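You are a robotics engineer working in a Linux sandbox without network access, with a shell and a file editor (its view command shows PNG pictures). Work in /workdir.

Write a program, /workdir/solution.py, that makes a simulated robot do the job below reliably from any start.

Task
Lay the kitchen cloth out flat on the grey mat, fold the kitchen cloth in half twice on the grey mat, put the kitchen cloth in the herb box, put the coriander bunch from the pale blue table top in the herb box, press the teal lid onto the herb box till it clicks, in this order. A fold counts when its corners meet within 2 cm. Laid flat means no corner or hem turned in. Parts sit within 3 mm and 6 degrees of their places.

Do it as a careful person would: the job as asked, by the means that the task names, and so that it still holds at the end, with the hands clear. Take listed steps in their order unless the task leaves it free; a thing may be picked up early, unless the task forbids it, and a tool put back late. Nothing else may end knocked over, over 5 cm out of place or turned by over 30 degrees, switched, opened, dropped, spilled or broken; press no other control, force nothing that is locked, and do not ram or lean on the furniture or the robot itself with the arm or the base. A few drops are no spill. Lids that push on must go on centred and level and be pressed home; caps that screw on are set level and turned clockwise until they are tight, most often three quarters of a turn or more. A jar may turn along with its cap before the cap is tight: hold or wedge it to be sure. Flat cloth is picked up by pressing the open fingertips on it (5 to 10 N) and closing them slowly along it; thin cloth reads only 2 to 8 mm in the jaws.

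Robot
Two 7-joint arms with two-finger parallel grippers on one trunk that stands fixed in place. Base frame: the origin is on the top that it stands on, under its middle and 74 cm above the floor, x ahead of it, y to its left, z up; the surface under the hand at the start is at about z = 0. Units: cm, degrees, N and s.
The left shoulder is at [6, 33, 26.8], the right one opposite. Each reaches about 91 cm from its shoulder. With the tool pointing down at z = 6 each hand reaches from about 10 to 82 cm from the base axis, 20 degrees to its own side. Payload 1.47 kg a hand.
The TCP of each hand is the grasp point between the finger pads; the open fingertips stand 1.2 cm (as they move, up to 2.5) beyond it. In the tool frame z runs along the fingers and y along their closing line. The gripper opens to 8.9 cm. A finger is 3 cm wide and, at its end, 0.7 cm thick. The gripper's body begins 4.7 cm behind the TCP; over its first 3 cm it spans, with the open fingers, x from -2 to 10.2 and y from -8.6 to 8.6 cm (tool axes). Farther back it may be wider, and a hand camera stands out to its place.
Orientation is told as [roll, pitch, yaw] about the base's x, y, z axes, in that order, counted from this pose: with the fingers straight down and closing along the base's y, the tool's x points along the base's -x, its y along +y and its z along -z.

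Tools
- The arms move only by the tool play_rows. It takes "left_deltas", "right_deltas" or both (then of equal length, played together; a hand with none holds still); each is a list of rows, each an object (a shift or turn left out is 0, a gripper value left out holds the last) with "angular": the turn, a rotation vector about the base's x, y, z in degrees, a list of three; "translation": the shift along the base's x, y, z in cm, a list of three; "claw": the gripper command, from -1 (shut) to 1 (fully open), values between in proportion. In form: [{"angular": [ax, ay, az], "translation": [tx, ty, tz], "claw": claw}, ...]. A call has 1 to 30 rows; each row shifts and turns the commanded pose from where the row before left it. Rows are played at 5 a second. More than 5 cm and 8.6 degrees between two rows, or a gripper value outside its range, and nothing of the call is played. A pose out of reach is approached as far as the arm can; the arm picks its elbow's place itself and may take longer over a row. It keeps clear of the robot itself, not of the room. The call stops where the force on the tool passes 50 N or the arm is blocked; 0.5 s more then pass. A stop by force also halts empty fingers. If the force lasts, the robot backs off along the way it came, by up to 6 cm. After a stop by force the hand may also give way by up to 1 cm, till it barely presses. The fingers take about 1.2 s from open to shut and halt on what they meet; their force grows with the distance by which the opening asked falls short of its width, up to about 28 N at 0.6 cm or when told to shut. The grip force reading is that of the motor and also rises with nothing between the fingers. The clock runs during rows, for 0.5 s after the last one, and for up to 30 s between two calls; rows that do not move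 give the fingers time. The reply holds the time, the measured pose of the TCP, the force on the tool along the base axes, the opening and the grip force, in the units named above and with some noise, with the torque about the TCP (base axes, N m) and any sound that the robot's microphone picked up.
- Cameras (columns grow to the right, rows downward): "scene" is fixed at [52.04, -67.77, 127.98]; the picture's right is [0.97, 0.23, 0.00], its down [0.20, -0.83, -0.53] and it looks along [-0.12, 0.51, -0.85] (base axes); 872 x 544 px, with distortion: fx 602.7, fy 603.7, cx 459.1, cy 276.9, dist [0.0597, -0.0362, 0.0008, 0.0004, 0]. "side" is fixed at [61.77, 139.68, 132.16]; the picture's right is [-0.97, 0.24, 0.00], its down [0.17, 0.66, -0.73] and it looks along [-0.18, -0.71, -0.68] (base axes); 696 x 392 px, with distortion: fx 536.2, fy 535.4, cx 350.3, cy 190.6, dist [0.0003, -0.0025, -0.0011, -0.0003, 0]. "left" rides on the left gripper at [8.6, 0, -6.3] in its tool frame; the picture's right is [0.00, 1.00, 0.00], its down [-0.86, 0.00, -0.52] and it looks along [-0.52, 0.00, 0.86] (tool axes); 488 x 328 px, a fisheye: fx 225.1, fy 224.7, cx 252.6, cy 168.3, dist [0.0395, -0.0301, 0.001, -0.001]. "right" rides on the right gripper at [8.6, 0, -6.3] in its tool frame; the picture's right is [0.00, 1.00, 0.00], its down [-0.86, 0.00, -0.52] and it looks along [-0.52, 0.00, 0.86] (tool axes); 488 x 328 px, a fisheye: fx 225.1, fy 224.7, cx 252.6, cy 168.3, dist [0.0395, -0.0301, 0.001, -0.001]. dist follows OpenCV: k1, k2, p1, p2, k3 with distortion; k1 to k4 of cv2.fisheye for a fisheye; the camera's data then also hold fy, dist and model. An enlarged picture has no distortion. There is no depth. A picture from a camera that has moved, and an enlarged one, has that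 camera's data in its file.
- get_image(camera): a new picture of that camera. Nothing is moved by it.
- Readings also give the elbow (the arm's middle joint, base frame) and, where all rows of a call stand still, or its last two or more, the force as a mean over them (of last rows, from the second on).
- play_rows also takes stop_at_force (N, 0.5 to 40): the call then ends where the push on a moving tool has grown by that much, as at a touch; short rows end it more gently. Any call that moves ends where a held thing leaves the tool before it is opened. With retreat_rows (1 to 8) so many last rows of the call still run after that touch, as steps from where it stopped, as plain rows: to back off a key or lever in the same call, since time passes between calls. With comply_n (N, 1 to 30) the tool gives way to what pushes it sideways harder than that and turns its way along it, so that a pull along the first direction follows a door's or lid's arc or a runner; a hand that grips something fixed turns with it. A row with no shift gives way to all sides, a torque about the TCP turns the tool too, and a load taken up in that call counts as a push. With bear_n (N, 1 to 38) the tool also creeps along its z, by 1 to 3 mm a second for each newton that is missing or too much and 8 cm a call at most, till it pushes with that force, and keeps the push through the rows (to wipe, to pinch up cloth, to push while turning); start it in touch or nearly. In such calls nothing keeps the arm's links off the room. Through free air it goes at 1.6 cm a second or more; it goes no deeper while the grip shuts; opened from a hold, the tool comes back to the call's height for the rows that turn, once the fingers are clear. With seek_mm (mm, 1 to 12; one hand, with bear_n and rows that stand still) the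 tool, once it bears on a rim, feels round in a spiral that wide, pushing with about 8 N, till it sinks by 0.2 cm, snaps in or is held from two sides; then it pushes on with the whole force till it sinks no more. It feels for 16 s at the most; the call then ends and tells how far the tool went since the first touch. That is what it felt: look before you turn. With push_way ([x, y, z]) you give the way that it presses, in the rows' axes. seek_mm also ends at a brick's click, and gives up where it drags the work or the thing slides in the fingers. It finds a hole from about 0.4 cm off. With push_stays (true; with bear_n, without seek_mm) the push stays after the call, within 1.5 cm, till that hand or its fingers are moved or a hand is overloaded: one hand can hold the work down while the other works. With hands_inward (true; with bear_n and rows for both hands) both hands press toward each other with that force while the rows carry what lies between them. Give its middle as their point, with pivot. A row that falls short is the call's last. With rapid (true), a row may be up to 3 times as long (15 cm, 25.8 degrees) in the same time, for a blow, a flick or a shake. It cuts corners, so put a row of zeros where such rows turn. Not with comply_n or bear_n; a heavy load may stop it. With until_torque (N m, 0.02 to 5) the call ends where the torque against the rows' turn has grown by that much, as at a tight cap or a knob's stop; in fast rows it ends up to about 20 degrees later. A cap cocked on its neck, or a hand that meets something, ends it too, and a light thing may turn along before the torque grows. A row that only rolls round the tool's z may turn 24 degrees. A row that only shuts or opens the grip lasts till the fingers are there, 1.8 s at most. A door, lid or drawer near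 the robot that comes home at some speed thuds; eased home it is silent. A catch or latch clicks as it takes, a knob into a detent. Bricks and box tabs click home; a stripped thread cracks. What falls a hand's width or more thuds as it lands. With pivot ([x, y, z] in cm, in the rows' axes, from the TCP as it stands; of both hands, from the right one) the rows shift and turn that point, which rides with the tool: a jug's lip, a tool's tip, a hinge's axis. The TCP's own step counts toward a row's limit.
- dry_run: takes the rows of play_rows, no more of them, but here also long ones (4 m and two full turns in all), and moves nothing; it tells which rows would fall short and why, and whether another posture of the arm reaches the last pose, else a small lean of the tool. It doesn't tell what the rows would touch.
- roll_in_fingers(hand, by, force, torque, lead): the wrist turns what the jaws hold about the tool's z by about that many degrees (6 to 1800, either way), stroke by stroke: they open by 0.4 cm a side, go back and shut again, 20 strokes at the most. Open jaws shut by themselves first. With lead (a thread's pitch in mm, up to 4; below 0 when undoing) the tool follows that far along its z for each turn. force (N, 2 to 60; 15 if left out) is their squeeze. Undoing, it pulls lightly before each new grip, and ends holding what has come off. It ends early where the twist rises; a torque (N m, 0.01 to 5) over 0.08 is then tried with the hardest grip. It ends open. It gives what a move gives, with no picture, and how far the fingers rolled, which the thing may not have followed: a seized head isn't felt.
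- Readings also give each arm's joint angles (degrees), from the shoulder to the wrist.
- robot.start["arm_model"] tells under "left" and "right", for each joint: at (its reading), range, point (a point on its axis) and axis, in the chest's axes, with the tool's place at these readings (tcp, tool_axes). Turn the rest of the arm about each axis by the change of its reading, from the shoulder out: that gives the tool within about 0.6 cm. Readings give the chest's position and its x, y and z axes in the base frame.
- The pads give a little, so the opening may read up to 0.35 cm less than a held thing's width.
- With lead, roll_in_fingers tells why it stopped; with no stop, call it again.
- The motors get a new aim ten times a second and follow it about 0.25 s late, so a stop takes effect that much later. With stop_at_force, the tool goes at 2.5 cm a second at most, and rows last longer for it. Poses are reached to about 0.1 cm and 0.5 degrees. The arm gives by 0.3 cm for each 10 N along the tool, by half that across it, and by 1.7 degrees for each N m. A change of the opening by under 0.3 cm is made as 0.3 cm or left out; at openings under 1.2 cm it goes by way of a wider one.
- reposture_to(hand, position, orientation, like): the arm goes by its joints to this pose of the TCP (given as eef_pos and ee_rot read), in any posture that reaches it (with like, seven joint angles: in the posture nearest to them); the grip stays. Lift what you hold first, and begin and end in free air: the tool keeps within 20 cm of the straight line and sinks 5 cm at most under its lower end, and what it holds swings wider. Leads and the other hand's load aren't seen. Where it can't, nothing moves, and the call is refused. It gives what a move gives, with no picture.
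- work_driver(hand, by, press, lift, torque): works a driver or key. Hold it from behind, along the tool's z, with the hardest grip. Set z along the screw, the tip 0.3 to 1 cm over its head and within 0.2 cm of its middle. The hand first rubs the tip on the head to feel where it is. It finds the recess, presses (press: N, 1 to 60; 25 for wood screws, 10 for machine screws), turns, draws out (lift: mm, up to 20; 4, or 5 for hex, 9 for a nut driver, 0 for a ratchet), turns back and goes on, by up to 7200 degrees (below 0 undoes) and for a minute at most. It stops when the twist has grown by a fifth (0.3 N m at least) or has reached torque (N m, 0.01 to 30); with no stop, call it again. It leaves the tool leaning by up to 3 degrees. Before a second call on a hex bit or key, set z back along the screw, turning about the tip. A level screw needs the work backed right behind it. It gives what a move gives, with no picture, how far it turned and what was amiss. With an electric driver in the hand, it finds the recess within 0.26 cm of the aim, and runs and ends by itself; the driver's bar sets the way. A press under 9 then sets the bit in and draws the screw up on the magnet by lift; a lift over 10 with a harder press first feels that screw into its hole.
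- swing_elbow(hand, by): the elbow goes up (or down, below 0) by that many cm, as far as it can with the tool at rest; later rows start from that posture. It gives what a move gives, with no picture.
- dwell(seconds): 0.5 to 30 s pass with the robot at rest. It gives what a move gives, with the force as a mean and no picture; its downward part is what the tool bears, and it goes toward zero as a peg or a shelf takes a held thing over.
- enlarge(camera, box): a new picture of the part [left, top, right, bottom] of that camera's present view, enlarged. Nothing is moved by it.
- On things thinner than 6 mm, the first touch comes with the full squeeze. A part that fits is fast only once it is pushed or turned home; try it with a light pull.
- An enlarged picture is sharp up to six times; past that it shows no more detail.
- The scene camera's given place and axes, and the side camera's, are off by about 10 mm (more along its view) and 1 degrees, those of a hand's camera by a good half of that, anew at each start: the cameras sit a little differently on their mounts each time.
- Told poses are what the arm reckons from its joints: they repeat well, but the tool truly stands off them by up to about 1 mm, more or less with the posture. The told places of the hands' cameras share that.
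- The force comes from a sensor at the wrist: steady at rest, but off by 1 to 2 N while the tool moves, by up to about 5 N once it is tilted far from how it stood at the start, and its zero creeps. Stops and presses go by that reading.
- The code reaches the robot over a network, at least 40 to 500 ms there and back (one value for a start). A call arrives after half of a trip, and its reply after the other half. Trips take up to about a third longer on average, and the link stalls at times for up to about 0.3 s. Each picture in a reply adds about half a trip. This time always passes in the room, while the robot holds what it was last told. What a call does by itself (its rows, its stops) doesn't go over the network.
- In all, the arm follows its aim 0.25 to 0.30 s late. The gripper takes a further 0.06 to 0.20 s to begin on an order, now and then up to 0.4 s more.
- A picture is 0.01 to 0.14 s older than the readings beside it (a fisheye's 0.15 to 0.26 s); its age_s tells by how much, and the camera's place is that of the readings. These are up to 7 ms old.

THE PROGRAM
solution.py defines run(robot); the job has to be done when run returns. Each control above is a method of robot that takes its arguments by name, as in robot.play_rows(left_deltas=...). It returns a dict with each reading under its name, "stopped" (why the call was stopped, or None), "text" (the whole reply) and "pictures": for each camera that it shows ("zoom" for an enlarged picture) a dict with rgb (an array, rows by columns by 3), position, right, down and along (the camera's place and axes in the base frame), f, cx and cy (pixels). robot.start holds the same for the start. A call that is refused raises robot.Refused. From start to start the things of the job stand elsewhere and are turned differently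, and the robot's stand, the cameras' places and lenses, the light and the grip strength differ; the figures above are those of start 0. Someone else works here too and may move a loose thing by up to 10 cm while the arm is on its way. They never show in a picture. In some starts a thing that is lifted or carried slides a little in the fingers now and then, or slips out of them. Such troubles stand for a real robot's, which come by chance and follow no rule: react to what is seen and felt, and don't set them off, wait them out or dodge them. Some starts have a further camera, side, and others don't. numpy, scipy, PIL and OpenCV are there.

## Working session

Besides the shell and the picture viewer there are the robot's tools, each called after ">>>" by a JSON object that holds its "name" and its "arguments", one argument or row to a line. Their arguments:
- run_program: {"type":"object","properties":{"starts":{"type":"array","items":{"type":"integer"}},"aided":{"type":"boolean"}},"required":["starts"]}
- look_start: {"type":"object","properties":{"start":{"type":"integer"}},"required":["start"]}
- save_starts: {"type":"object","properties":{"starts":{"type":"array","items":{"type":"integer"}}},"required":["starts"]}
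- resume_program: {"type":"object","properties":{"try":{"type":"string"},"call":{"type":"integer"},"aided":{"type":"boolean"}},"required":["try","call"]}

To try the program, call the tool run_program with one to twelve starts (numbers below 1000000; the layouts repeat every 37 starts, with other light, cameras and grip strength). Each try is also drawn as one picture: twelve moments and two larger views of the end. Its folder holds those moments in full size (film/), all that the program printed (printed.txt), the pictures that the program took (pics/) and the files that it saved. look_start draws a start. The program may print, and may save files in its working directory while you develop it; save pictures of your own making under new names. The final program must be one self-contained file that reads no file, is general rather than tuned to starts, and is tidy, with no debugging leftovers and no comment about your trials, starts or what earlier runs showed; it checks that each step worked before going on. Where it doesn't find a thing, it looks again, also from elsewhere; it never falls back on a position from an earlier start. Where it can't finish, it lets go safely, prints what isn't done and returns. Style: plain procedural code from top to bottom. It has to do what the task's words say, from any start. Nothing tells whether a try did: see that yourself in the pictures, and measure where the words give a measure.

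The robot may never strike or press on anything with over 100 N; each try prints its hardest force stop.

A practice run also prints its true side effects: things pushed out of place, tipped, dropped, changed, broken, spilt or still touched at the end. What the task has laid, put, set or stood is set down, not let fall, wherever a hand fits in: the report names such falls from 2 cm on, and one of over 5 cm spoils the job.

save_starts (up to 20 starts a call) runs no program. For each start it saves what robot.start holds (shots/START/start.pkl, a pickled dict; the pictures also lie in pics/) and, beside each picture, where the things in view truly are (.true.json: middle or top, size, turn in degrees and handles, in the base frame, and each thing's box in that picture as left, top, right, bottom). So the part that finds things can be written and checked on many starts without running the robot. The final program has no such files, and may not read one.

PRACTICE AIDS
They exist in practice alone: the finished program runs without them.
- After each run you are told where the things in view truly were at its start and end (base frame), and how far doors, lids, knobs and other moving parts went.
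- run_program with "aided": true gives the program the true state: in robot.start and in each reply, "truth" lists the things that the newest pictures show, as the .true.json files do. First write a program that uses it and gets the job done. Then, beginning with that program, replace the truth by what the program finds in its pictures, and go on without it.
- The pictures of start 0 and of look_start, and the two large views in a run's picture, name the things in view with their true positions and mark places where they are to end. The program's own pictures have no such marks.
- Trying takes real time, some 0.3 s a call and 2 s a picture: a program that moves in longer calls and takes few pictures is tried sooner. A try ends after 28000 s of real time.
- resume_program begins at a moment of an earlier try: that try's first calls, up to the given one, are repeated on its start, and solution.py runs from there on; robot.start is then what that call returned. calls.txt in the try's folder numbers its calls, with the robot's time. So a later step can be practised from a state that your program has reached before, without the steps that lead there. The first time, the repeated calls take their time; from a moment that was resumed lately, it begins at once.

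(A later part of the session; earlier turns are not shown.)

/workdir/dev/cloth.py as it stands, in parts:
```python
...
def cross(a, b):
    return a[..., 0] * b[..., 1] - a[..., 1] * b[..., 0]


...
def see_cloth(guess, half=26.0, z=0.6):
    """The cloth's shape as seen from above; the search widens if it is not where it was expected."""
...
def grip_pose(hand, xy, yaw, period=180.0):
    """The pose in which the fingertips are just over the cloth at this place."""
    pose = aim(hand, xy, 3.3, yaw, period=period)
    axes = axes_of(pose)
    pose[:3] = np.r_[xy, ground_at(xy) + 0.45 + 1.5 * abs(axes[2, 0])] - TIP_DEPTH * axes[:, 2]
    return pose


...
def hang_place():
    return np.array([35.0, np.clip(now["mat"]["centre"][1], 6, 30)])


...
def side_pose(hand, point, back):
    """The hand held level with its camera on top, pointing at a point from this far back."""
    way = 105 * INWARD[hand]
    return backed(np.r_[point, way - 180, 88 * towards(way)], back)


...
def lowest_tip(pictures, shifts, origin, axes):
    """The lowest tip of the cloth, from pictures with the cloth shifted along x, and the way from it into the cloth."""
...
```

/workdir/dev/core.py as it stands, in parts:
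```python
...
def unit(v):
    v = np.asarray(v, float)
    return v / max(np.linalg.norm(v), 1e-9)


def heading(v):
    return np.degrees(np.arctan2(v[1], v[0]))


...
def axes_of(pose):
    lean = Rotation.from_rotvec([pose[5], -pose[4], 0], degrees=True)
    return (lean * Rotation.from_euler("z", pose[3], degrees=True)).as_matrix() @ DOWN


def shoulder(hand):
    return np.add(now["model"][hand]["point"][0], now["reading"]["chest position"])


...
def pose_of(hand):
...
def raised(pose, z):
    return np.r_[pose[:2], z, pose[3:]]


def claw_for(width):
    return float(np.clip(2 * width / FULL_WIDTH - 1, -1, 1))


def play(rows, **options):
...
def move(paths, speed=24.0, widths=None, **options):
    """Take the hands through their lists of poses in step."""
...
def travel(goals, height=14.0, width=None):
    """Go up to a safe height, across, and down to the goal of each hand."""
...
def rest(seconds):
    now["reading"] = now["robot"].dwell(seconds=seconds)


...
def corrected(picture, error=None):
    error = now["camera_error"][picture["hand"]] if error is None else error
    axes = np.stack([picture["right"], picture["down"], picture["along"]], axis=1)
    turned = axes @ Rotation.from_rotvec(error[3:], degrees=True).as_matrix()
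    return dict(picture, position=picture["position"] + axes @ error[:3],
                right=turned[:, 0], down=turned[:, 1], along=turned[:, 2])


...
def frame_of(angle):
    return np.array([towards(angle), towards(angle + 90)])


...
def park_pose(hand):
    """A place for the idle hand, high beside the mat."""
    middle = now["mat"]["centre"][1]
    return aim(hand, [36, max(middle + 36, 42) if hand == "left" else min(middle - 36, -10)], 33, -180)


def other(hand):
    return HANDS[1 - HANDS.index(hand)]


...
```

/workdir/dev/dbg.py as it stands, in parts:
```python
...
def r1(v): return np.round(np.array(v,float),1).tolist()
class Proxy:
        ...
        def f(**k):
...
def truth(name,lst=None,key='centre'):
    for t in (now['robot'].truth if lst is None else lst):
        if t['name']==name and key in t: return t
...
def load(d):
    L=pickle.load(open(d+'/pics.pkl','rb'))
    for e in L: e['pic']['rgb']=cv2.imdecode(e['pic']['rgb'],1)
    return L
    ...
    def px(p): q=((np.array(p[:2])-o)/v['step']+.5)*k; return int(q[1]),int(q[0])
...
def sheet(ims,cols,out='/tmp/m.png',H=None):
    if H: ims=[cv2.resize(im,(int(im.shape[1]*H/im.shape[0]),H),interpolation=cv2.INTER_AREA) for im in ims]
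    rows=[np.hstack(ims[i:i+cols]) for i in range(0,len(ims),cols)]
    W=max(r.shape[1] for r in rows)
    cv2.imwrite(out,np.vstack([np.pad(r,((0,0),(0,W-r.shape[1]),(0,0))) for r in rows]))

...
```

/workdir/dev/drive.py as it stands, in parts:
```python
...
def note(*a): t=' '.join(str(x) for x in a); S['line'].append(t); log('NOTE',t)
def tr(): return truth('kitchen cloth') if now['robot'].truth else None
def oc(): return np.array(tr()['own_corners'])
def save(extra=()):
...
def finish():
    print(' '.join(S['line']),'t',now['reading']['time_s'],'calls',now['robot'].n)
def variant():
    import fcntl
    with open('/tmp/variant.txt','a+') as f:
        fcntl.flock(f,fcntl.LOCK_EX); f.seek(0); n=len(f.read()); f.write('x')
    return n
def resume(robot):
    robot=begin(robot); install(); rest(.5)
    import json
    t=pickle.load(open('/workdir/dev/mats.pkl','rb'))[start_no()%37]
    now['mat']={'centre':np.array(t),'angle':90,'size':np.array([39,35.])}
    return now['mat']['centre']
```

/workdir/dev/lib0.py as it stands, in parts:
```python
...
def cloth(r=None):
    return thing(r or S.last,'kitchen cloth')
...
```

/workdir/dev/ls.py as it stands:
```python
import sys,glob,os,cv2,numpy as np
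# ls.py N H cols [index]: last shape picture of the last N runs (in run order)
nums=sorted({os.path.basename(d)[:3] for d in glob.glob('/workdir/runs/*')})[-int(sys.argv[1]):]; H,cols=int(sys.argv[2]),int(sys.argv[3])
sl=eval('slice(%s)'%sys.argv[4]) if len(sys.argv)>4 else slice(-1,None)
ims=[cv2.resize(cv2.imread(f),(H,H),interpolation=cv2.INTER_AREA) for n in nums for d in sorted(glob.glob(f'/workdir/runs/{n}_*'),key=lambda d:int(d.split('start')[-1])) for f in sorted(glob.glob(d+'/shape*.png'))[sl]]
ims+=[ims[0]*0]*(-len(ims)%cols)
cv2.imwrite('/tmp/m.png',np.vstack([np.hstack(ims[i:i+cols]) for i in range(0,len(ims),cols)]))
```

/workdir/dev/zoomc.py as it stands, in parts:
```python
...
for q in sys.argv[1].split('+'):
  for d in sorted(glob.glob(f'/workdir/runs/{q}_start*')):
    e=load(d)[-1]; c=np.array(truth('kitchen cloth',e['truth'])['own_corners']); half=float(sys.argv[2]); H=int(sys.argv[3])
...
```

>>> {"name": "run_program", "arguments": {
  "starts": [0,3,5,15,19,7],
  "aided": true
}}

```text
start 0: the program ran to its end; ended at 175 s after 83 calls; force stops 0; side effects: none; picture: runs/060_start0/film.png
truly, at the start (base frame, cm): kitchen cloth middle [22.4, 43.4, 2.2], its own corners [[18.7, 34.4, 0.1], [26.0, 35.6, 0.1], [20.3, 49.4, 0.1], [11.0, 45.9, 0.1]], 24% lying open; grey mat top [36.4, 8.0, 0.3], turned -90.0 degrees; herb box top [46.2, -27.1, 0.4], turned -82.0 degrees; coriander bunch middle [10.9, -16.0, 1.7], turned -116.0 degrees; herb box middle [46.2, -27.1, 3.5], turned -82.0 degrees; herb box lid middle [55.4, 43.7, 1.8], turned 127.0 degrees; rack post middle [40.4, -45.0, 10.1], turned -90.0 degrees; rack post middle [34.4, -45.0, 10.1], turned -90.0 degrees; rack post middle [28.4, -45.0, 10.1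], turned -90.0 degrees
truly, at the end (base frame, cm): kitchen cloth middle [35.4, 5.4, 0.5], its own corners [[51.5, -8.0, 0.9], [49.5, 17.0, 0.4], [19.9, 19.1, 1.4], [20.4, -4.6, 0.4]], 96% lying open; grey mat top [36.4, 8.0, 0.3], turned -90.0 degrees; herb box top [46.2, -27.1, 0.4], turned -82.0 degrees; coriander bunch middle [10.9, -16.0, 1.7], turned -116.0 degrees; herb box middle [46.2, -27.1, 3.5], turned -82.0 degrees; herb box lid middle [55.4, 43.7, 1.8], turned 127.0 degrees; rack post middle [34.4, -45.0, 10.1], turned -90.0 degrees; rack post middle [40.4, -45.0, 10.1], turned -90.0 degrees; rack post middle [28.4, -45.0, 10.1], turned -90.0 degrees; rack post middle [22.4, -45.0, 10.1], turned -90.0 degrees; post holder middle [31.4, -45.0, 1.8], turned -90.0 degrees; yellow basket middle [33.4, -59.5, 3.1], turned 0.0 degrees
[0.24] p 0.72 tip0 e0.7 dz0.0 r L29 w0.29 tip2 e2.3 dz0.0 l L36 w0.15 gap40.7 apex e0.3 p 0.25 gap22.5 [0.96] t 175.0 calls 83

start 3: the program ran to its end; ended at 190 s after 80 calls; force stops 0; side effects: none; picture: runs/060_start3/film.png
truly, at the start (base frame, cm): kitchen cloth middle [32.7, 44.7, 2.1], its own corners [[30.0, 35.9, 0.7], [38.6, 39.2, 0.1], [35.3, 54.7, 0.4], [21.9, 41.5, 0.1]], 27% lying open; grey mat top [36.4, 8.0, 0.3], turned -90.0 degrees; herb box top [46.5, -26.5, 0.4], turned -89.0 degrees; coriander bunch middle [18.8, -23.2, 1.7], turned 83.0 degrees; herb box middle [46.5, -26.5, 3.5], turned -89.0 degrees; herb box lid middle [56.0, 41.4, 1.8], turned -89.0 degrees
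truly, at the end (base frame, cm): kitchen cloth middle [36.3, 5.6, 0.6], its own corners [[49.1, -11.0, 0.4], [26.4, -6.8, 0.8], [26.1, 22.7, 0.4], [47.2, 21.4, 0.4]], 89% lying open; grey mat top [36.4, 8.0, 0.3], turned -90.0 degrees; herb box top [46.5, -26.5, 0.4], turned -89.0 degrees; coriander bunch middle [18.8, -23.2, 1.7], turned 83.0 degrees; herb box middle [46.5, -26.5, 3.5], turned -89.0 degrees; herb box lid middle [56.0, 41.4, 1.8], turned -89.0 degrees; rack post middle [34.4, -45.0, 10.1], turned -90.0 degrees; rack post middle [40.4, -45.0, 10.1], turned -90.0 degrees; rack post middle [28.4, -45.0, 10.1], turned -90.0 degrees; rack post middle [22.4, -45.0, 10.1], turned -90.0 degrees; post holder middle [31.4, -45.0, 1.8], turned -90.0 degrees; yellow basket middle [33.4, -59.5, 3.1], turned 0.0 degrees
[0.27] p 0.32 tip0 e0.6 dz0.0 r L38 w0.20 tip2 e0.3 dz0.0 l L35 w0.20 gap38.9 apex e0.2 p 0.23 gap27.9 [0.89] t 189.3 calls 80

start 5: the program ran to its end; ended at 188 s after 84 calls; force stops 0; side effects: hb cloth is still touched; picture: runs/060_start5/film.png
truly, at the start (base frame, cm): kitchen cloth middle [21.6, 44.0, 1.8], its own corners [[18.4, 34.1, 0.3], [28.0, 36.6, 0.1], [23.1, 52.3, 0.2], [15.6, 43.4, 0.3]], 26% lying open; grey mat top [36.4, 8.0, 0.3], turned -90.0 degrees; herb box top [50.5, -28.6, 0.4], turned -165.0 degrees; coriander bunch middle [24.8, -31.5, 1.7], turned -65.0 degrees; herb box middle [50.5, -28.6, 3.5], turned -165.0 degrees; herb box lid middle [60.4, 42.6, 1.8], turned 97.0 degrees; rack post middle [40.4, -45.0, 10.1], turned -90.0 degrees; rack post middle [34.4, -45.0, 10.1], turned -90.0 degrees; rack post middle [28.4, -45.0, 10.1], turned -90.0 degrees
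truly, at the end (base frame, cm): kitchen cloth middle [46.3, 12.9, 1.2], its own corners [[49.8, -7.9, 1.3], [40.7, 9.5, 0.4], [49.3, 30.3, 4.9], [36.4, 18.2, 0.3]], 40% lying open; grey mat top [36.4, 8.0, 0.3], turned -90.0 degrees; herb box top [50.5, -28.6, 0.4], turned -165.0 degrees; coriander bunch middle [24.8, -31.5, 1.7], turned -65.0 degrees; herb box middle [50.5, -28.6, 3.5], turned -165.0 degrees; herb box lid middle [60.4, 42.6, 1.8], turned 97.0 degrees
[0.26] p 0.3 tip0 e0.4 dz0.0 r L28 w0.15 tip2 e2.2 dz0.0 l L35 w0.00 tip2 e0.9 dz0.0 l L37 w1.07 gap37.8 apex e0.3 p 0.3 TROUBLE the arms are in each other's way t 187.8 calls 84

start 15: the program ran to its end; ended at 208 s after 97 calls; force stops 0; side effects: none; picture: runs/060_start15/film.png
truly, at the start (base frame, cm): kitchen cloth middle [26.5, 73.0, 2.0], its own corners [[24.8, 63.5, 0.1], [32.1, 67.5, 0.1], [25.7, 79.1, 2.8], [14.5, 72.5, 0.1]], 27% lying open; grey mat top [36.4, 38.0, 0.3], turned -90.0 degrees; herb box top [47.8, 2.5, 0.4], turned 92.0 degrees; coriander bunch middle [18.7, 14.0, 1.7], turned 65.0 degrees; herb box middle [47.8, 2.5, 3.5], turned 92.0 degrees; herb box lid middle [56.7, 67.4, 1.8], turned 150.0 degrees; rack post middle [40.4, -15.0, 10.1], turned -90.0 degrees; rack post middle [34.4, -15.0, 10.1], turned -90.0 degrees; rack post middle [28.4, -15.0, 10.1], turned -90.0 degrees; rack post middle [22.4, -15.0, 10.1], turned -90.0 degrees; post holder middle [31.4, -15.0, 1.8], turned -90.0 degrees; yellow basket middle [33.4, -29.5, 3.1], turned 0.0 degrees
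truly, at the end (base frame, cm): kitchen cloth middle [37.6, 36.4, 0.6], its own corners [[50.8, 20.0, 0.4], [26.1, 22.5, 0.6], [26.8, 52.9, 2.2], [47.2, 50.9, 0.4]], 90% lying open; grey mat top [36.4, 38.0, 0.3], turned -90.0 degrees; herb box top [47.8, 2.5, 0.4], turned 92.0 degrees; coriander bunch middle [18.7, 14.0, 1.7], turned 65.0 degrees; herb box middle [47.8, 2.5, 3.5], turned 92.0 degrees; herb box lid middle [56.7, 67.4, 1.8], turned 150.0 degrees; rack post middle [34.4, -15.0, 10.1], turned -90.0 degrees; rack post middle [40.4, -15.0, 10.1], turned -90.0 degrees; rack post middle [28.4, -15.0, 10.1], turned -90.0 degrees; rack post middle [22.4, -15.0, 10.1], turned -90.0 degrees; post holder middle [31.4, -15.0, 1.8], turned -90.0 degrees; yellow basket middle [33.4, -29.5, 3.1], turned 0.0 degrees
[0.27] p 1.04 tip0 e10.8 dz0.0 r L23 w0.29 tip2 e0.9 dz0.0 l L26 w0.29 tip0 e0.6 dz0.0 r L36 w0.20 gap38.2 apex e0.1 p 0.2 gap27.7 [0.9] t 207.7 calls 97

start 19: the program ran to its end; ended at 90 s after 36 calls; force stops 0; side effects: hb cloth is still touched; picture: runs/060_start19/film.png
truly, at the start (base frame, cm): kitchen cloth middle [29.2, 33.0, 2.1], its own corners [[23.4, 24.8, 0.1], [32.8, 23.0, 0.1], [30.0, 40.4, 0.1], [19.6, 43.3, 1.2]], 30% lying open; grey mat top [36.4, -2.0, 0.3], turned -90.0 degrees; herb box top [43.3, -36.5, 0.4], turned -83.0 degrees; coriander bunch middle [16.4, -20.6, 1.7], turned 89.0 degrees; herb box middle [43.3, -36.5, 3.5], turned -83.0 degrees; herb box lid middle [54.3, 32.2, 1.8], turned -179.0 degrees; rack post middle [40.4, -55.0, 10.1], turned -90.0 degrees; rack post middle [34.4, -55.0, 10.1], turned -90.0 degrees; rack post middle [28.4, -55.0, 10.1], turned -90.0 degrees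; rack post middle [22.4, -55.0, 10.1], turned -90.0 degrees
truly, at the end (base frame, cm): kitchen cloth middle [31.6, 8.1, 46.2], its own corners [[27.8, 3.8, 43.6], [32.1, 1.8, 55.7], [36.2, 8.8, 33.7], [30.0, 9.8, 30.5]], 14% lying open; grey mat top [36.4, -2.0, 0.3], turned -90.0 degrees; herb box top [43.3, -36.5, 0.4], turned -83.0 degrees; coriander bunch middle [16.4, -20.6, 1.7], turned 89.0 degrees; herb box middle [43.3, -36.5, 3.5], turned -83.0 degrees; herb box lid middle [54.3, 32.2, 1.8], turned -179.0 degrees
[0.3] p 0.43 tip2 e0.3 dz2.7 r L24 w0.25 TROUBLE the arms are in each other's way t 89.4 calls 36

start 7: the program ran to its end; ended at 151 s after 58 calls; force stops 0; side effects: hb cloth is still touched; picture: runs/060_start7/film.png
truly, at the start (base frame, cm): kitchen cloth middle [26.0, 52.9, 2.0], its own corners [[21.8, 42.9, 0.1], [29.6, 44.0, 0.1], [29.2, 59.6, 0.3], [19.7, 53.5, 0.1]], 25% lying open; grey mat top [36.4, 18.0, 0.3], turned -90.0 degrees; herb box top [50.6, -16.9, 0.4], turned -103.0 degrees; coriander bunch middle [11.2, -21.9, 1.7], turned -9.0 degrees; herb box middle [50.6, -16.9, 3.5], turned -103.0 degrees; herb box lid middle [52.7, 49.7, 1.8], turned -168.0 degrees; rack post middle [40.4, -35.0, 10.1], turned -90.0 degrees; rack post middle [34.4, -35.0, 10.1], turned -90.0 degrees; rack post middle [28.4, -35.0, 10.1], turned -90.0 degrees
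truly, at the end (base frame, cm): kitchen cloth middle [28.2, 17.0, 32.9], its own corners [[32.5, 22.7, 14.4], [30.7, 9.4, 24.6], [27.9, 18.0, 54.0], [24.2, 19.8, 29.5]], 13% lying open; grey mat top [36.4, 18.0, 0.3], turned -90.0 degrees; herb box top [50.6, -16.9, 0.4], turned -103.0 degrees; coriander bunch middle [11.2, -21.9, 1.7], turned -9.0 degrees; herb box middle [50.6, -16.9, 3.5], turned -103.0 degrees; herb box lid middle [52.7, 49.7, 1.8], turned -168.0 degrees; rack post middle [40.4, -35.0, 10.1], turned -90.0 degrees; rack post middle [34.4, -35.0, 10.1], turned -90.0 degrees; rack post middle [28.4, -35.0, 10.1], turned -90.0 degrees; rack post middle [22.4, -35.0, 10.1], turned -90.0 degrees; post holder middle [31.4, -35.0, 1.8], turned -90.0 degrees
[0.25] p 0.49 tip1 e1.0 dz0.0 r L29 w0.19 tip2 e1.1 dz6.1 l L28 w0.16 TROUBLE the cloth is not in the fingers t 150.4 calls 58
```

```bash
cd /workdir; python dev/ls.py 1 400 6; cp /tmp/m.png /tmp/a.png; python dev/show.py 060 hangr,hangl 9 140 15,7,5; python - <<'EOF'
import cv2,numpy as np
a,b=cv2.imread('/tmp/a.png'),cv2.imread('/tmp/m.png'); a=cv2.resize(a,(b.shape[1],int(a.shape[0]*b.shape[1]/a.shape[1])))
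cv2.imwrite('/tmp/m.png',np.vstack([a,b]))
EOF
grep -a -v "^     cloth" runs/060_start7/log.txt | tail -12 | cut -c1-170; grep -a -h -o " e[0-9.]*$" runs/060*/log.txt | sort -k1.3n | head -3; grep -a -c swing runs/060*/log.txt
```

```text
     r n13 [35.0, 6.1, 36.1] [0, 0, -90] F[0.1, 0.1, -0.4] w0.19 q[36, 2, 18, 93, 0, 85, -36] e55.9
55 play_rows w329 t142.8 
     r n1 [35.0, 6.1, 36.1] [0, 0, -90] F[-0.1, -0.3, 0.0] w8.88 q[36, 2, 18, 93, 0, 85, -36] e55.9
56 play_rows w331 t144.1 
     l n2 [35.0, 29.9, 44.0] [0, 0, 90] F[0.1, -0.2, 0.0] w0.03 q[-7, -32, 8, 110, 4, 101, -90] e54.49
     r n2 [39.0, 0.1, 40.1] [0, 0, -90] F[0.1, -0.1, -0.6] w8.88 q[31, 0, 14, 89, 0, 91, -45] e56.09
== hangr
57 play_rows w338 t147.6 
     l n13 [27.9, 17.8, 57.1] [0, 40, 90] F[0.0, 0.2, -0.5] w0.03 q[-4, -36, -2, 102, 43, 112, -77] e53.49
     r n13 [40.2, -1.4, 29.7] [8, 88, -67] F[-0.3, 0.3, 0.4] w8.88 q[29, 3, -18, 133, 86, 92, -137] e55.77
58 dwell w343 t150.4 seconds=2.0
NOTE TROUBLE the cloth is not in the fingers
 e0.1
 e0.2
 e0.3
runs/060_start0/log.txt:0
runs/060_start15/log.txt:1
runs/060_start19/log.txt:0
runs/060_start3/log.txt:0
runs/060_start5/log.txt:0
runs/060_start7/log.txt:0
```

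View /tmp/m.png

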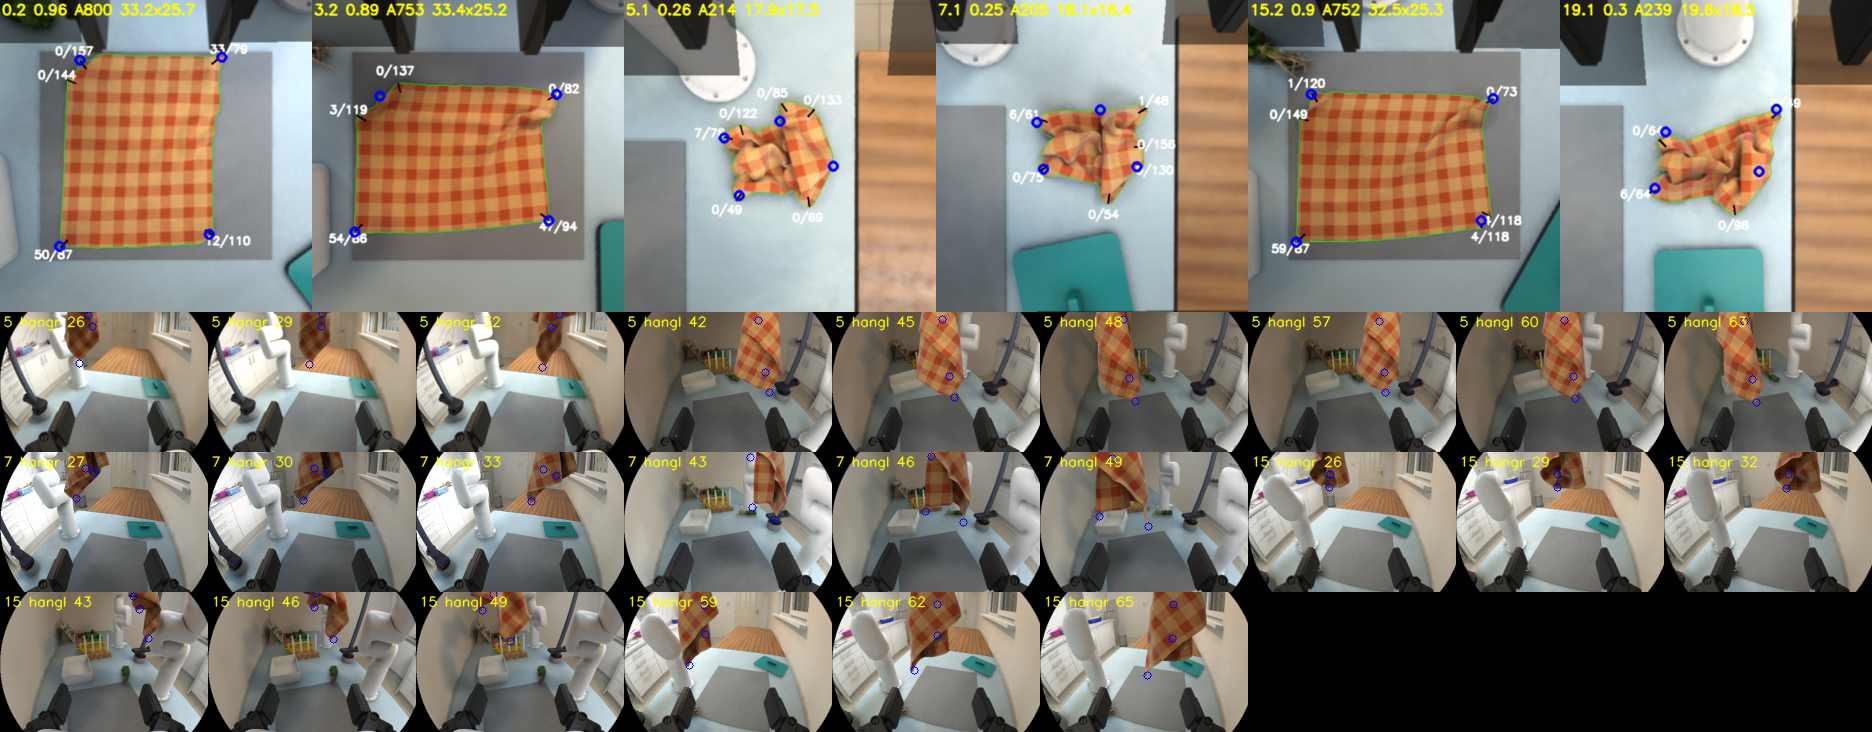

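```bash
cd /workdir; cat > dev/tipsdbg.py <<'EOF'
import sys; sys.path.insert(0,'/workdir/dev')
from drive import *
import glob
ims=[]; thr=float(sys.argv[2])
def grab(view,mask,outline,f=cloth.find_tips):
    r=f(view,mask,outline); G.append((view,outline,r)); return r
cloth.find_tips=grab
for q in sys.argv[1].split('+'):
  for d in sorted(glob.glob(f'/workdir/runs/{q}_start*')):
    L=[e for e in load(d) if e['tag'].startswith('hang')]; n=int(d.split('start')[-1]); now['mat']={'centre':np.array(pickle.load(open('/workdir/dev/mats.pkl','rb'))[n%37])}
    for k in range(0,len(L)-2,3):
        E=L[k:k+3]; h=E[0]['camera']; G=[]; now['camera_error']=E[0]['err']; origin=np.r_[hang_place(),0]; axes=np.array([axes_of(side_pose(h,origin,20))[:,1],[0,0,1]])
        T=[truth('kitchen cloth',e['truth'] or []) for e in E]
        if not T[2]: continue
        c=np.array(T[2]['own_corners'])-[7,0,0]; low=c[c[:,2].argmin()]
        try: p,inw=cloth.lowest_tip([corrected(dict(e['pic'],hand=h)) for e in E],(-7,0,7),origin,axes); er=np.linalg.norm(p-low)
        except Trouble: p=low*0; er=99
        print('%d%s:%.1f'%(n,h[0],er),end=' ')
        if er>thr:
            for (v,o,tips),t in zip(G,T):
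                im=np.ascontiguousarray(np.clip(v['rgb'],0,255).astype(np.uint8)[:,:,::-1]); px=lambda q:tuple(((np.array(q)-v['xy'][0,0])/v['step']).astype(int)[::-1].tolist())
                cv2.polylines(im,[np.array([px(q) for q in o[::3]])],True,(0,255,0),1)
                for tp in tips: cv2.circle(im,px(tp['at']),3,(255,0,255),-1)
                for q in (t['own_corners'] if t else []):
                    cam=v['picture']['position']; nrm=np.cross(*axes); w=cam+(q-cam)*((origin-cam)@nrm)/((q-cam)@nrm); cv2.circle(im,px((w-origin)@axes.T),5,(255,0,0),1)
                im=np.ascontiguousarray(np.rot90(im)[90:400,50:385]); cv2.putText(im,'%d%s %.1f'%(n,h[0],er),(3,14),0,.5,(0,255,255),1); ims.append(im)
if ims: sheet(ims[:24],6,H=290)
EOF
python dev/tipsdbg.py 060 1.0
```

```text
0r:0.7 0l:2.4 15r:10.8 15l:0.9 15r:0.6 19r:9.3 3r:0.6 3l:0.5 5r:0.3 5l:2.1 5l:1.1 7r:0.6 7l:13.0 
```

View /tmp/m.png

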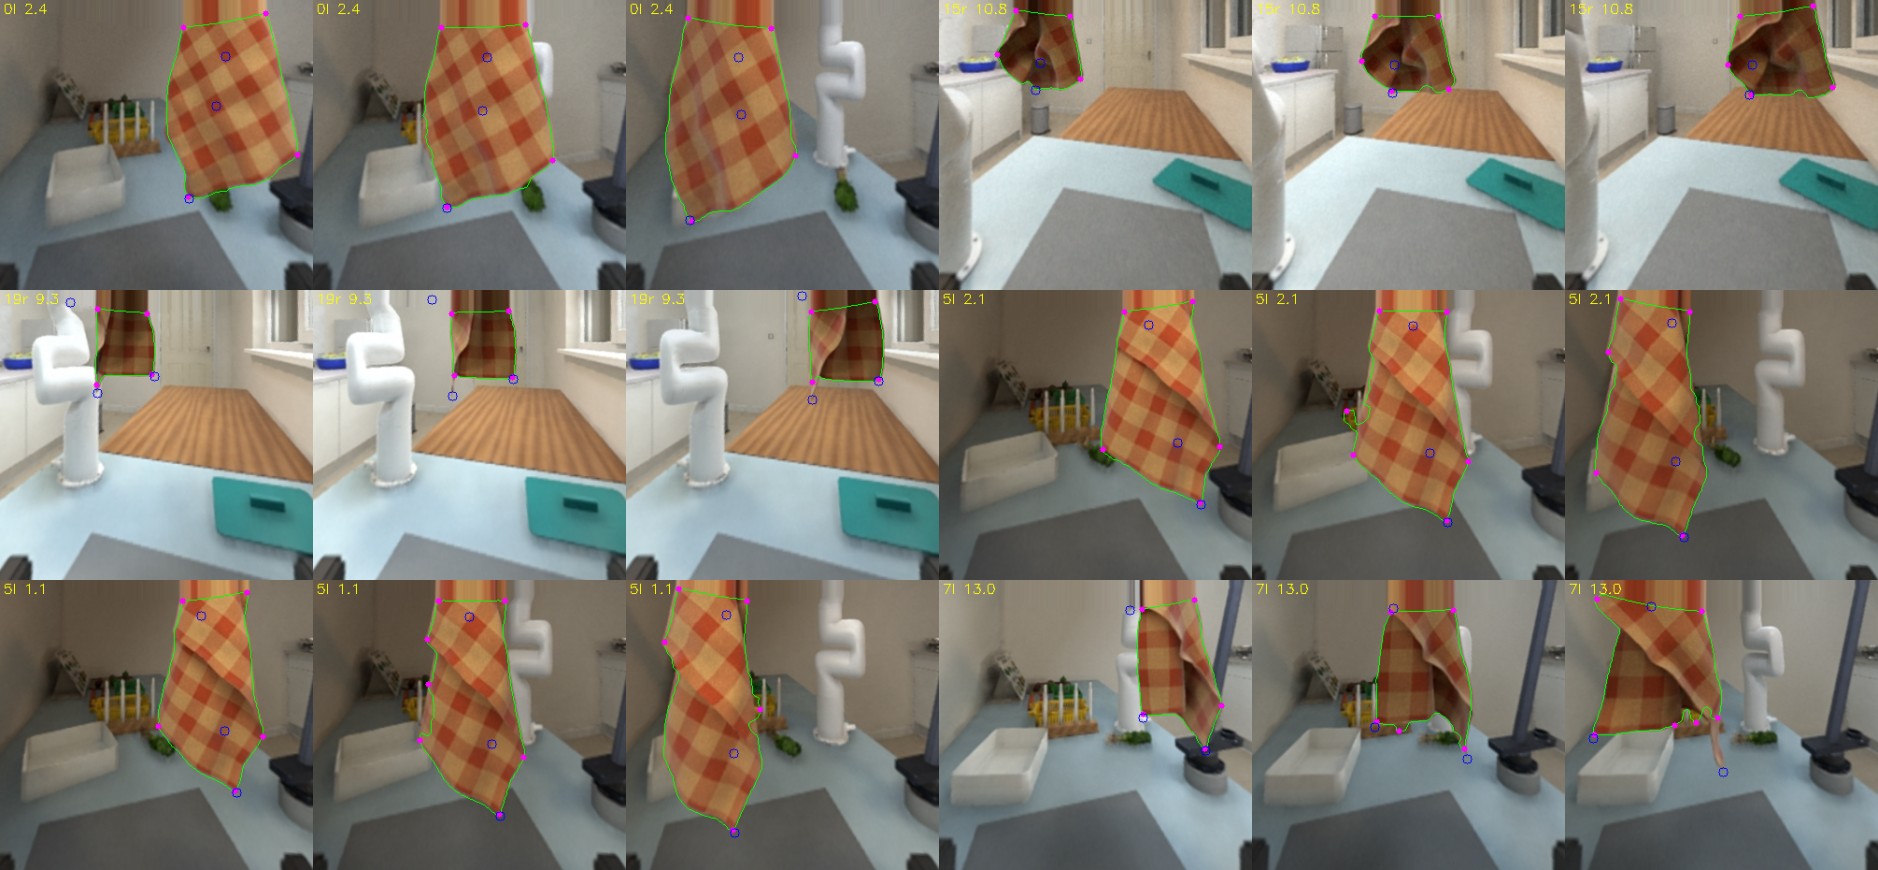

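```bash
cd /workdir; python - <<'EOF'
import sys; sys.path.insert(0,'/workdir/dev')
from drive import *
import glob
for d in sorted(glob.glob('/workdir/runs/060_start*')):
    L=[e for e in load(d) if e['tag'].startswith('hang')]
    for k in range(0,len(L)-2,3):
        E=L[k:k+3]; C=np.array([np.array(truth('kitchen cloth',e['truth'])['own_corners'])-[s,0,0] for e,s in zip(E,(-7,0,7))]); i=C[2][:,2].argmin()
        h=other(E[0]['camera']); H=np.array([np.array(e['reading'][h+'_eef_pos'])-[s,0,0] for e,s in zip(E,(-7,0,7))])
        print(d[-8:],h[0],r1(C[2,i]),r1(C[:2,i]-C[2,i]),r1(H[:2]-H[2]))
EOF
```

```text
0_start0 l [36.0, 6.1, 28.0] [[-0.2, 0.0, 0.1], [-0.5, 0.1, 0.0]] [[0.0, -0.0, 0.1], [-0.1, 0.0, -0.0]]
0_start0 r [38.2, 11.9, 22.3] [[1.1, 0.5, 0.0], [0.2, 0.1, -0.1]] [[0.2, 0.1, 0.0], [0.0, 0.1, -0.1]]
_start15 l [31.3, 33.4, 32.5] [[0.3, -0.1, 0.0], [0.4, 0.1, 0.0]] [[0.0, -0.0, 0.0], [0.1, -0.0, -0.1]]
_start15 r [32.4, 35.7, 31.7] [[0.2, -0.1, -0.2], [0.0, 0.0, -0.1]] [[-0.0, -0.1, -0.2], [-0.0, -0.1, -0.1]]
_start15 l [29.4, 23.4, 22.2] [[0.2, 0.8, 0.0], [-0.3, 0.1, -0.1]] [[-0.0, 0.0, 0.0], [0.0, -0.0, -0.1]]
_start19 l [31.6, 9.1, 30.6] [[0.3, 0.1, 0.0], [0.1, 0.1, 0.0]] [[0.0, 0.1, 0.0], [0.0, 0.1, -0.0]]
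0_start3 l [34.4, 6.7, 18.8] [[0.2, 0.2, 0.0], [0.3, 0.1, 0.0]] [[-0.0, 0.0, -0.1], [0.0, -0.1, -0.0]]
0_start3 r [35.2, 12.7, 21.8] [[0.2, 0.2, 0.0], [0.6, 0.3, 0.1]] [[-0.0, -0.0, 0.0], [-0.0, -0.1, 0.1]]
0_start5 l [33.8, 6.0, 28.8] [[0.1, 0.2, -0.1], [0.2, 0.2, 0.0]] [[0.1, -0.1, -0.1], [0.1, 0.0, -0.0]]
0_start5 r [33.1, 14.8, 21.3] [[-0.7, 0.6, 0.3], [-0.2, 0.4, 0.0]] [[0.0, 0.0, 0.1], [0.1, -0.0, -0.1]]
0_start5 r [34.0, 14.9, 21.2] [[0.5, -0.8, 0.0], [-0.2, 0.3, 0.0]] [[0.0, -0.1, 0.0], [0.1, 0.0, -0.1]]
0_start7 l [29.5, 21.5, 27.8] [[-0.1, -0.4, 0.2], [0.2, 0.0, -0.1]] [[-0.0, -0.0, 0.2], [-0.1, 0.0, -0.0]]
0_start7 r [29.1, 23.0, 24.2] [[0.3, -0.1, 0.1], [0.2, -0.3, 0.0]] [[-0.2, 0.1, 0.1], [-0.1, 0.0, 0.0]]
```

```bash
cd /workdir; cat > dev/x1.py <<'EOF'
from drive import *
def corners_near():
    c=oc(); o=np.argsort(c[:,0])[:2]; return c,sorted(o,key=lambda i:c[i,1])
def spread(h,start,way,force=12,span=7.0):
    g=grip_pose(h,start,heading(way)-90); travel({h:raised(g,6),other(h):park_pose(other(h))},height=8,width=0); move({h:[g]},speed=8)
    play({h:[STILL]*2},bear_n=force); W=np.linspace(0,span,9)
    play({h:[{'claw':claw_for(b),'translation':[*((b-a)/2*way),-1.3*(b*b-a*a)/79]} for a,b in zip(W,W[1:])]+[STILL]},bear_n=force)
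    move({h:[raised(pose_of(h),8)]})
def pinsweep(h,pin,a,b,force=7):
    o=other(h); way=unit(b-a); g=grip_pose(h,a,heading(way)-90); p=grip_pose(o,pin,heading(way)-90)
    travel({h:raised(g,6),o:raised(p,6)},height=8,width=0); move({h:[g],o:[p]},speed=8)
    play({o:[STILL]*2},bear_n=18,push_stays=True); play({h:[STILL]*2},bear_n=force); n=int(np.linalg.norm(b-a)/1.2)+1
    play({h:[{'translation':[*((b-a)/n),0]}]*n},bear_n=force)
    move({k:[raised(pose_of(k),8)] for k in HANDS})
def test(m,mode):
    for k,h in enumerate(('right','left')):
        for e in (0,1):
            c,near=corners_near(); i=near[k]; mid=c.mean(0)[:2]; ang=heading((c[1]-c[0]+c[2]-c[3])[:2]); F=frame_of(ang); sg=np.sign((c[i,:2]-mid)@F.T); size=np.array([25,32.2]); F=F*sg[:,None]
            if abs(F[0][0])>.7: F=F[::-1]; size=size[::-1]
            corner=mid+size/2@F; u,v=F[e],F[1-e]
            try:
                if mode=='S': spread(h,corner-6.3*u-1.7*v,u)
                elif e==0: pinsweep(h,corner-(size[e]-3)*u-1.7*v,corner-(size[e]-18)*u-1.7*v,corner+u-1.7*v)
                else:
                    pin=corner-(size[e]-2.5)*u-12*v; w=unit(corner-1.2*v-pin); pinsweep(h,pin,pin+16*w,corner-1.2*v+w)
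            except Trouble as x: note(str(x)[:30])
            rest(.5); note(tr()['lies_open'])
    cloth.see_cloth(m); print(oc().tolist()); finish()
EOF
cat > solution.py <<'EOF'
import sys; sys.path.insert(0,'/workdir/dev')
from x1 import *
def run(robot):
    m=resume(robot); v=variant(); test(m,'SP'[v%2])
EOF
rm -f /tmp/variant.txt
```

```text
(no output)
```

>>> {"name": "resume_program", "arguments": {
  "try": "060_start3",
  "call": 80,
  "aided": true
}}

```text
start 3: the program ran to its end; ended at 246 s after 29 calls; force stops 2, the hardest at 50 N; side effects: none; picture: runs/061_start3/film.png
truly, at the start (base frame, cm): kitchen cloth middle [32.7, 44.7, 2.1], its own corners [[30.0, 35.9, 0.7], [38.6, 39.2, 0.1], [35.3, 54.7, 0.4], [21.9, 41.5, 0.1]], 27% lying open; grey mat top [36.4, 8.0, 0.3], turned -90.0 degrees; herb box top [46.5, -26.5, 0.4], turned -89.0 degrees; coriander bunch middle [18.8, -23.2, 1.7], turned 83.0 degrees; herb box middle [46.5, -26.5, 3.5], turned -89.0 degrees; herb box lid middle [56.0, 41.4, 1.8], turned -89.0 degrees
truly, at the end (base frame, cm): kitchen cloth middle [35.7, 5.9, 0.5], its own corners [[48.4, -10.7, 0.4], [24.6, -8.1, 0.9], [22.7, 22.1, 0.5], [47.9, 21.5, 0.4]], 97% lying open; grey mat top [36.4, 8.0, 0.3], turned -90.0 degrees; herb box top [46.5, -26.5, 0.4], turned -89.0 degrees; coriander bunch middle [18.8, -23.2, 1.7], turned 83.0 degrees; herb box middle [46.5, -26.5, 3.5], turned -89.0 degrees; herb box lid middle [56.0, 41.4, 1.8], turned -89.0 degrees; rack post middle [34.4, -45.0, 10.1], turned -90.0 degrees; rack post middle [40.4, -45.0, 10.1], turned -90.0 degrees; rack post middle [28.4, -45.0, 10.1], turned -90.0 degrees; rack post middle [22.4, -45.0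, 10.1], turned -90.0 degrees; post holder middle [31.4, -45.0, 1.8], turned -90.0 degrees; yellow basket middle [33.4, -59.5, 3.1], turned 0.0 degrees
[[48.4, -10.7, 0.4], [24.6, -8.1, 0.9], [22.7, 22.1, 0.5], [47.9, 21.5, 0.4]]
stopped in row 2 (right hand): 0.92 stopped in row 2 (right hand): 0.94 0.96 0.97 [0.97] t 245.1 calls 27
```

>>> {"name": "resume_program", "arguments": {
  "try": "060_start3",
  "call": 80,
  "aided": true
}}

```text
start 3: the program ran to its end; ended at 229 s after 24 calls; force stops 1, the hardest at 50 N; side effects: none; picture: runs/062_start3/film.png
truly, at the start (base frame, cm): kitchen cloth middle [32.7, 44.7, 2.1], its own corners [[30.0, 35.9, 0.7], [38.6, 39.2, 0.1], [35.3, 54.7, 0.4], [21.9, 41.5, 0.1]], 27% lying open; grey mat top [36.4, 8.0, 0.3], turned -90.0 degrees; herb box top [46.5, -26.5, 0.4], turned -89.0 degrees; coriander bunch middle [18.8, -23.2, 1.7], turned 83.0 degrees; herb box middle [46.5, -26.5, 3.5], turned -89.0 degrees; herb box lid middle [56.0, 41.4, 1.8], turned -89.0 degrees
truly, at the end (base frame, cm): kitchen cloth middle [33.8, -1.9, 0.9], its own corners [[46.4, -10.4, 0.4], [34.1, -17.9, 1.9], [16.4, 5.0, 0.5], [39.1, 14.2, 0.4]], 75% lying open; grey mat top [36.4, 8.0, 0.3], turned -90.0 degrees; herb box top [46.5, -26.5, 0.4], turned -89.0 degrees; coriander bunch middle [18.8, -23.2, 1.7], turned 83.0 degrees; herb box middle [46.5, -26.5, 3.5], turned -89.0 degrees; herb box lid middle [56.0, 41.4, 1.8], turned -89.0 degrees; rack post middle [34.4, -45.0, 10.1], turned -90.0 degrees; rack post middle [40.4, -45.0, 10.1], turned -90.0 degrees; rack post middle [28.4, -45.0, 10.1], turned -90.0 degrees; rack post middle [22.4, -45.0, 10.1], turned -90.0 degrees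; post holder middle [31.4, -45.0, 1.8], turned -90.0 degrees; yellow basket middle [33.4, -59.5, 3.1], turned 0.0 degrees
[[46.4, -10.4, 0.4], [34.1, -17.9, 1.9], [16.4, 5.0, 0.5], [39.1, 14.2, 0.4]]
0.85 0.82 the arms are in each other's w 0.82 the arms are in each other's w 0.82 [0.75] t 228.3 calls 22
```

>>> {"name": "resume_program", "arguments": {
  "try": "054_start4",
  "call": 84,
  "aided": true
}}

```text
start 4: the program ran to its end; ended at 199 s after 29 calls; force stops 1, the hardest at 50 N; side effects: none; picture: runs/063_start4/film.png
truly, at the start (base frame, cm): kitchen cloth middle [23.2, 41.8, 1.7], its own corners [[16.8, 34.8, 0.1], [25.2, 31.7, 0.1], [29.5, 47.7, 0.1], [17.4, 52.8, 0.2]], 32% lying open; grey mat top [36.4, 8.0, 0.3], turned -90.0 degrees; herb box top [47.1, -27.7, 0.4], turned 24.0 degrees; coriander bunch middle [10.6, -13.5, 1.7], turned -72.0 degrees; herb box middle [47.1, -27.7, 3.5], turned 24.0 degrees; herb box lid middle [54.4, 41.9, 1.8], turned -167.0 degrees
truly, at the end (base frame, cm): kitchen cloth middle [36.3, 6.5, 0.8], its own corners [[44.9, -9.3, 0.4], [24.9, -9.0, 1.0], [25.0, 22.5, 0.4], [44.4, 22.1, 0.4]], 85% lying open; grey mat top [36.4, 8.0, 0.3], turned -90.0 degrees; herb box top [47.1, -27.7, 0.4], turned 24.0 degrees; coriander bunch middle [10.6, -13.5, 1.7], turned -72.0 degrees; herb box middle [47.1, -27.7, 3.5], turned 24.0 degrees; herb box lid middle [54.4, 41.9, 1.8], turned -167.0 degrees; rack post middle [34.4, -45.0, 10.1], turned -90.0 degrees; rack post middle [40.4, -45.0, 10.1], turned -90.0 degrees; rack post middle [28.4, -45.0, 10.1], turned -90.0 degrees; rack post middle [22.4, -45.0, 10.1], turned -90.0 degrees; post holder middle [31.4,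 -45.0, 1.8], turned -90.0 degrees; yellow basket middle [33.4, -59.5, 3.1], turned 0.0 degrees
[[44.9, -9.3, 0.4], [24.9, -9.0, 1.0], [25.0, 22.5, 0.4], [44.4, 22.1, 0.4]]
stopped in row 2 (right hand): 0.8 0.81 0.82 0.85 [0.85] t 198.8 calls 27
```

>>> {"name": "resume_program", "arguments": {
  "try": "054_start4",
  "call": 84,
  "aided": true
}}

```text
start 4: the program ran to its end; ended at 184 s after 21 calls; force stops 1, the hardest at 50 N; side effects: none; picture: runs/064_start4/film.png
truly, at the start (base frame, cm): kitchen cloth middle [23.2, 41.8, 1.7], its own corners [[16.8, 34.8, 0.1], [25.2, 31.7, 0.1], [29.5, 47.7, 0.1], [17.4, 52.8, 0.2]], 32% lying open; grey mat top [36.4, 8.0, 0.3], turned -90.0 degrees; herb box top [47.1, -27.7, 0.4], turned 24.0 degrees; coriander bunch middle [10.6, -13.5, 1.7], turned -72.0 degrees; herb box middle [47.1, -27.7, 3.5], turned 24.0 degrees; herb box lid middle [54.4, 41.9, 1.8], turned -167.0 degrees
truly, at the end (base frame, cm): kitchen cloth middle [33.0, 3.6, 0.5], its own corners [[44.0, -12.0, 0.4], [19.8, -10.5, 0.9], [21.7, 19.8, 0.4], [46.4, 18.5, 0.4]], 93% lying open; grey mat top [36.4, 8.0, 0.3], turned -90.0 degrees; herb box top [47.1, -27.7, 0.4], turned 24.0 degrees; coriander bunch middle [10.6, -13.5, 1.7], turned -72.0 degrees; herb box middle [47.1, -27.7, 3.5], turned 24.0 degrees; herb box lid middle [54.4, 41.9, 1.8], turned -167.0 degrees; rack post middle [34.4, -45.0, 10.1], turned -90.0 degrees; rack post middle [40.4, -45.0, 10.1], turned -90.0 degrees; rack post middle [28.4, -45.0, 10.1], turned -90.0 degrees; rack post middle [22.4, -45.0, 10.1], turned -90.0 degrees; post holder middle [31.4, -45.0, 1.8], turned -90.0 degrees; yellow basket middle [33.4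, -59.5, 3.1], turned 0.0 degrees
[[44.0, -12.0, 0.4], [19.8, -10.5, 0.9], [21.7, 19.8, 0.4], [46.4, 18.5, 0.4]]
0.8 0.93 the arms are in each other's w 0.93 the arms are in each other's w 0.93 [0.93] t 183.9 calls 19
```

```bash
cd /workdir; python dev/ls.py 4 460 4
```

```text
(no output)
```

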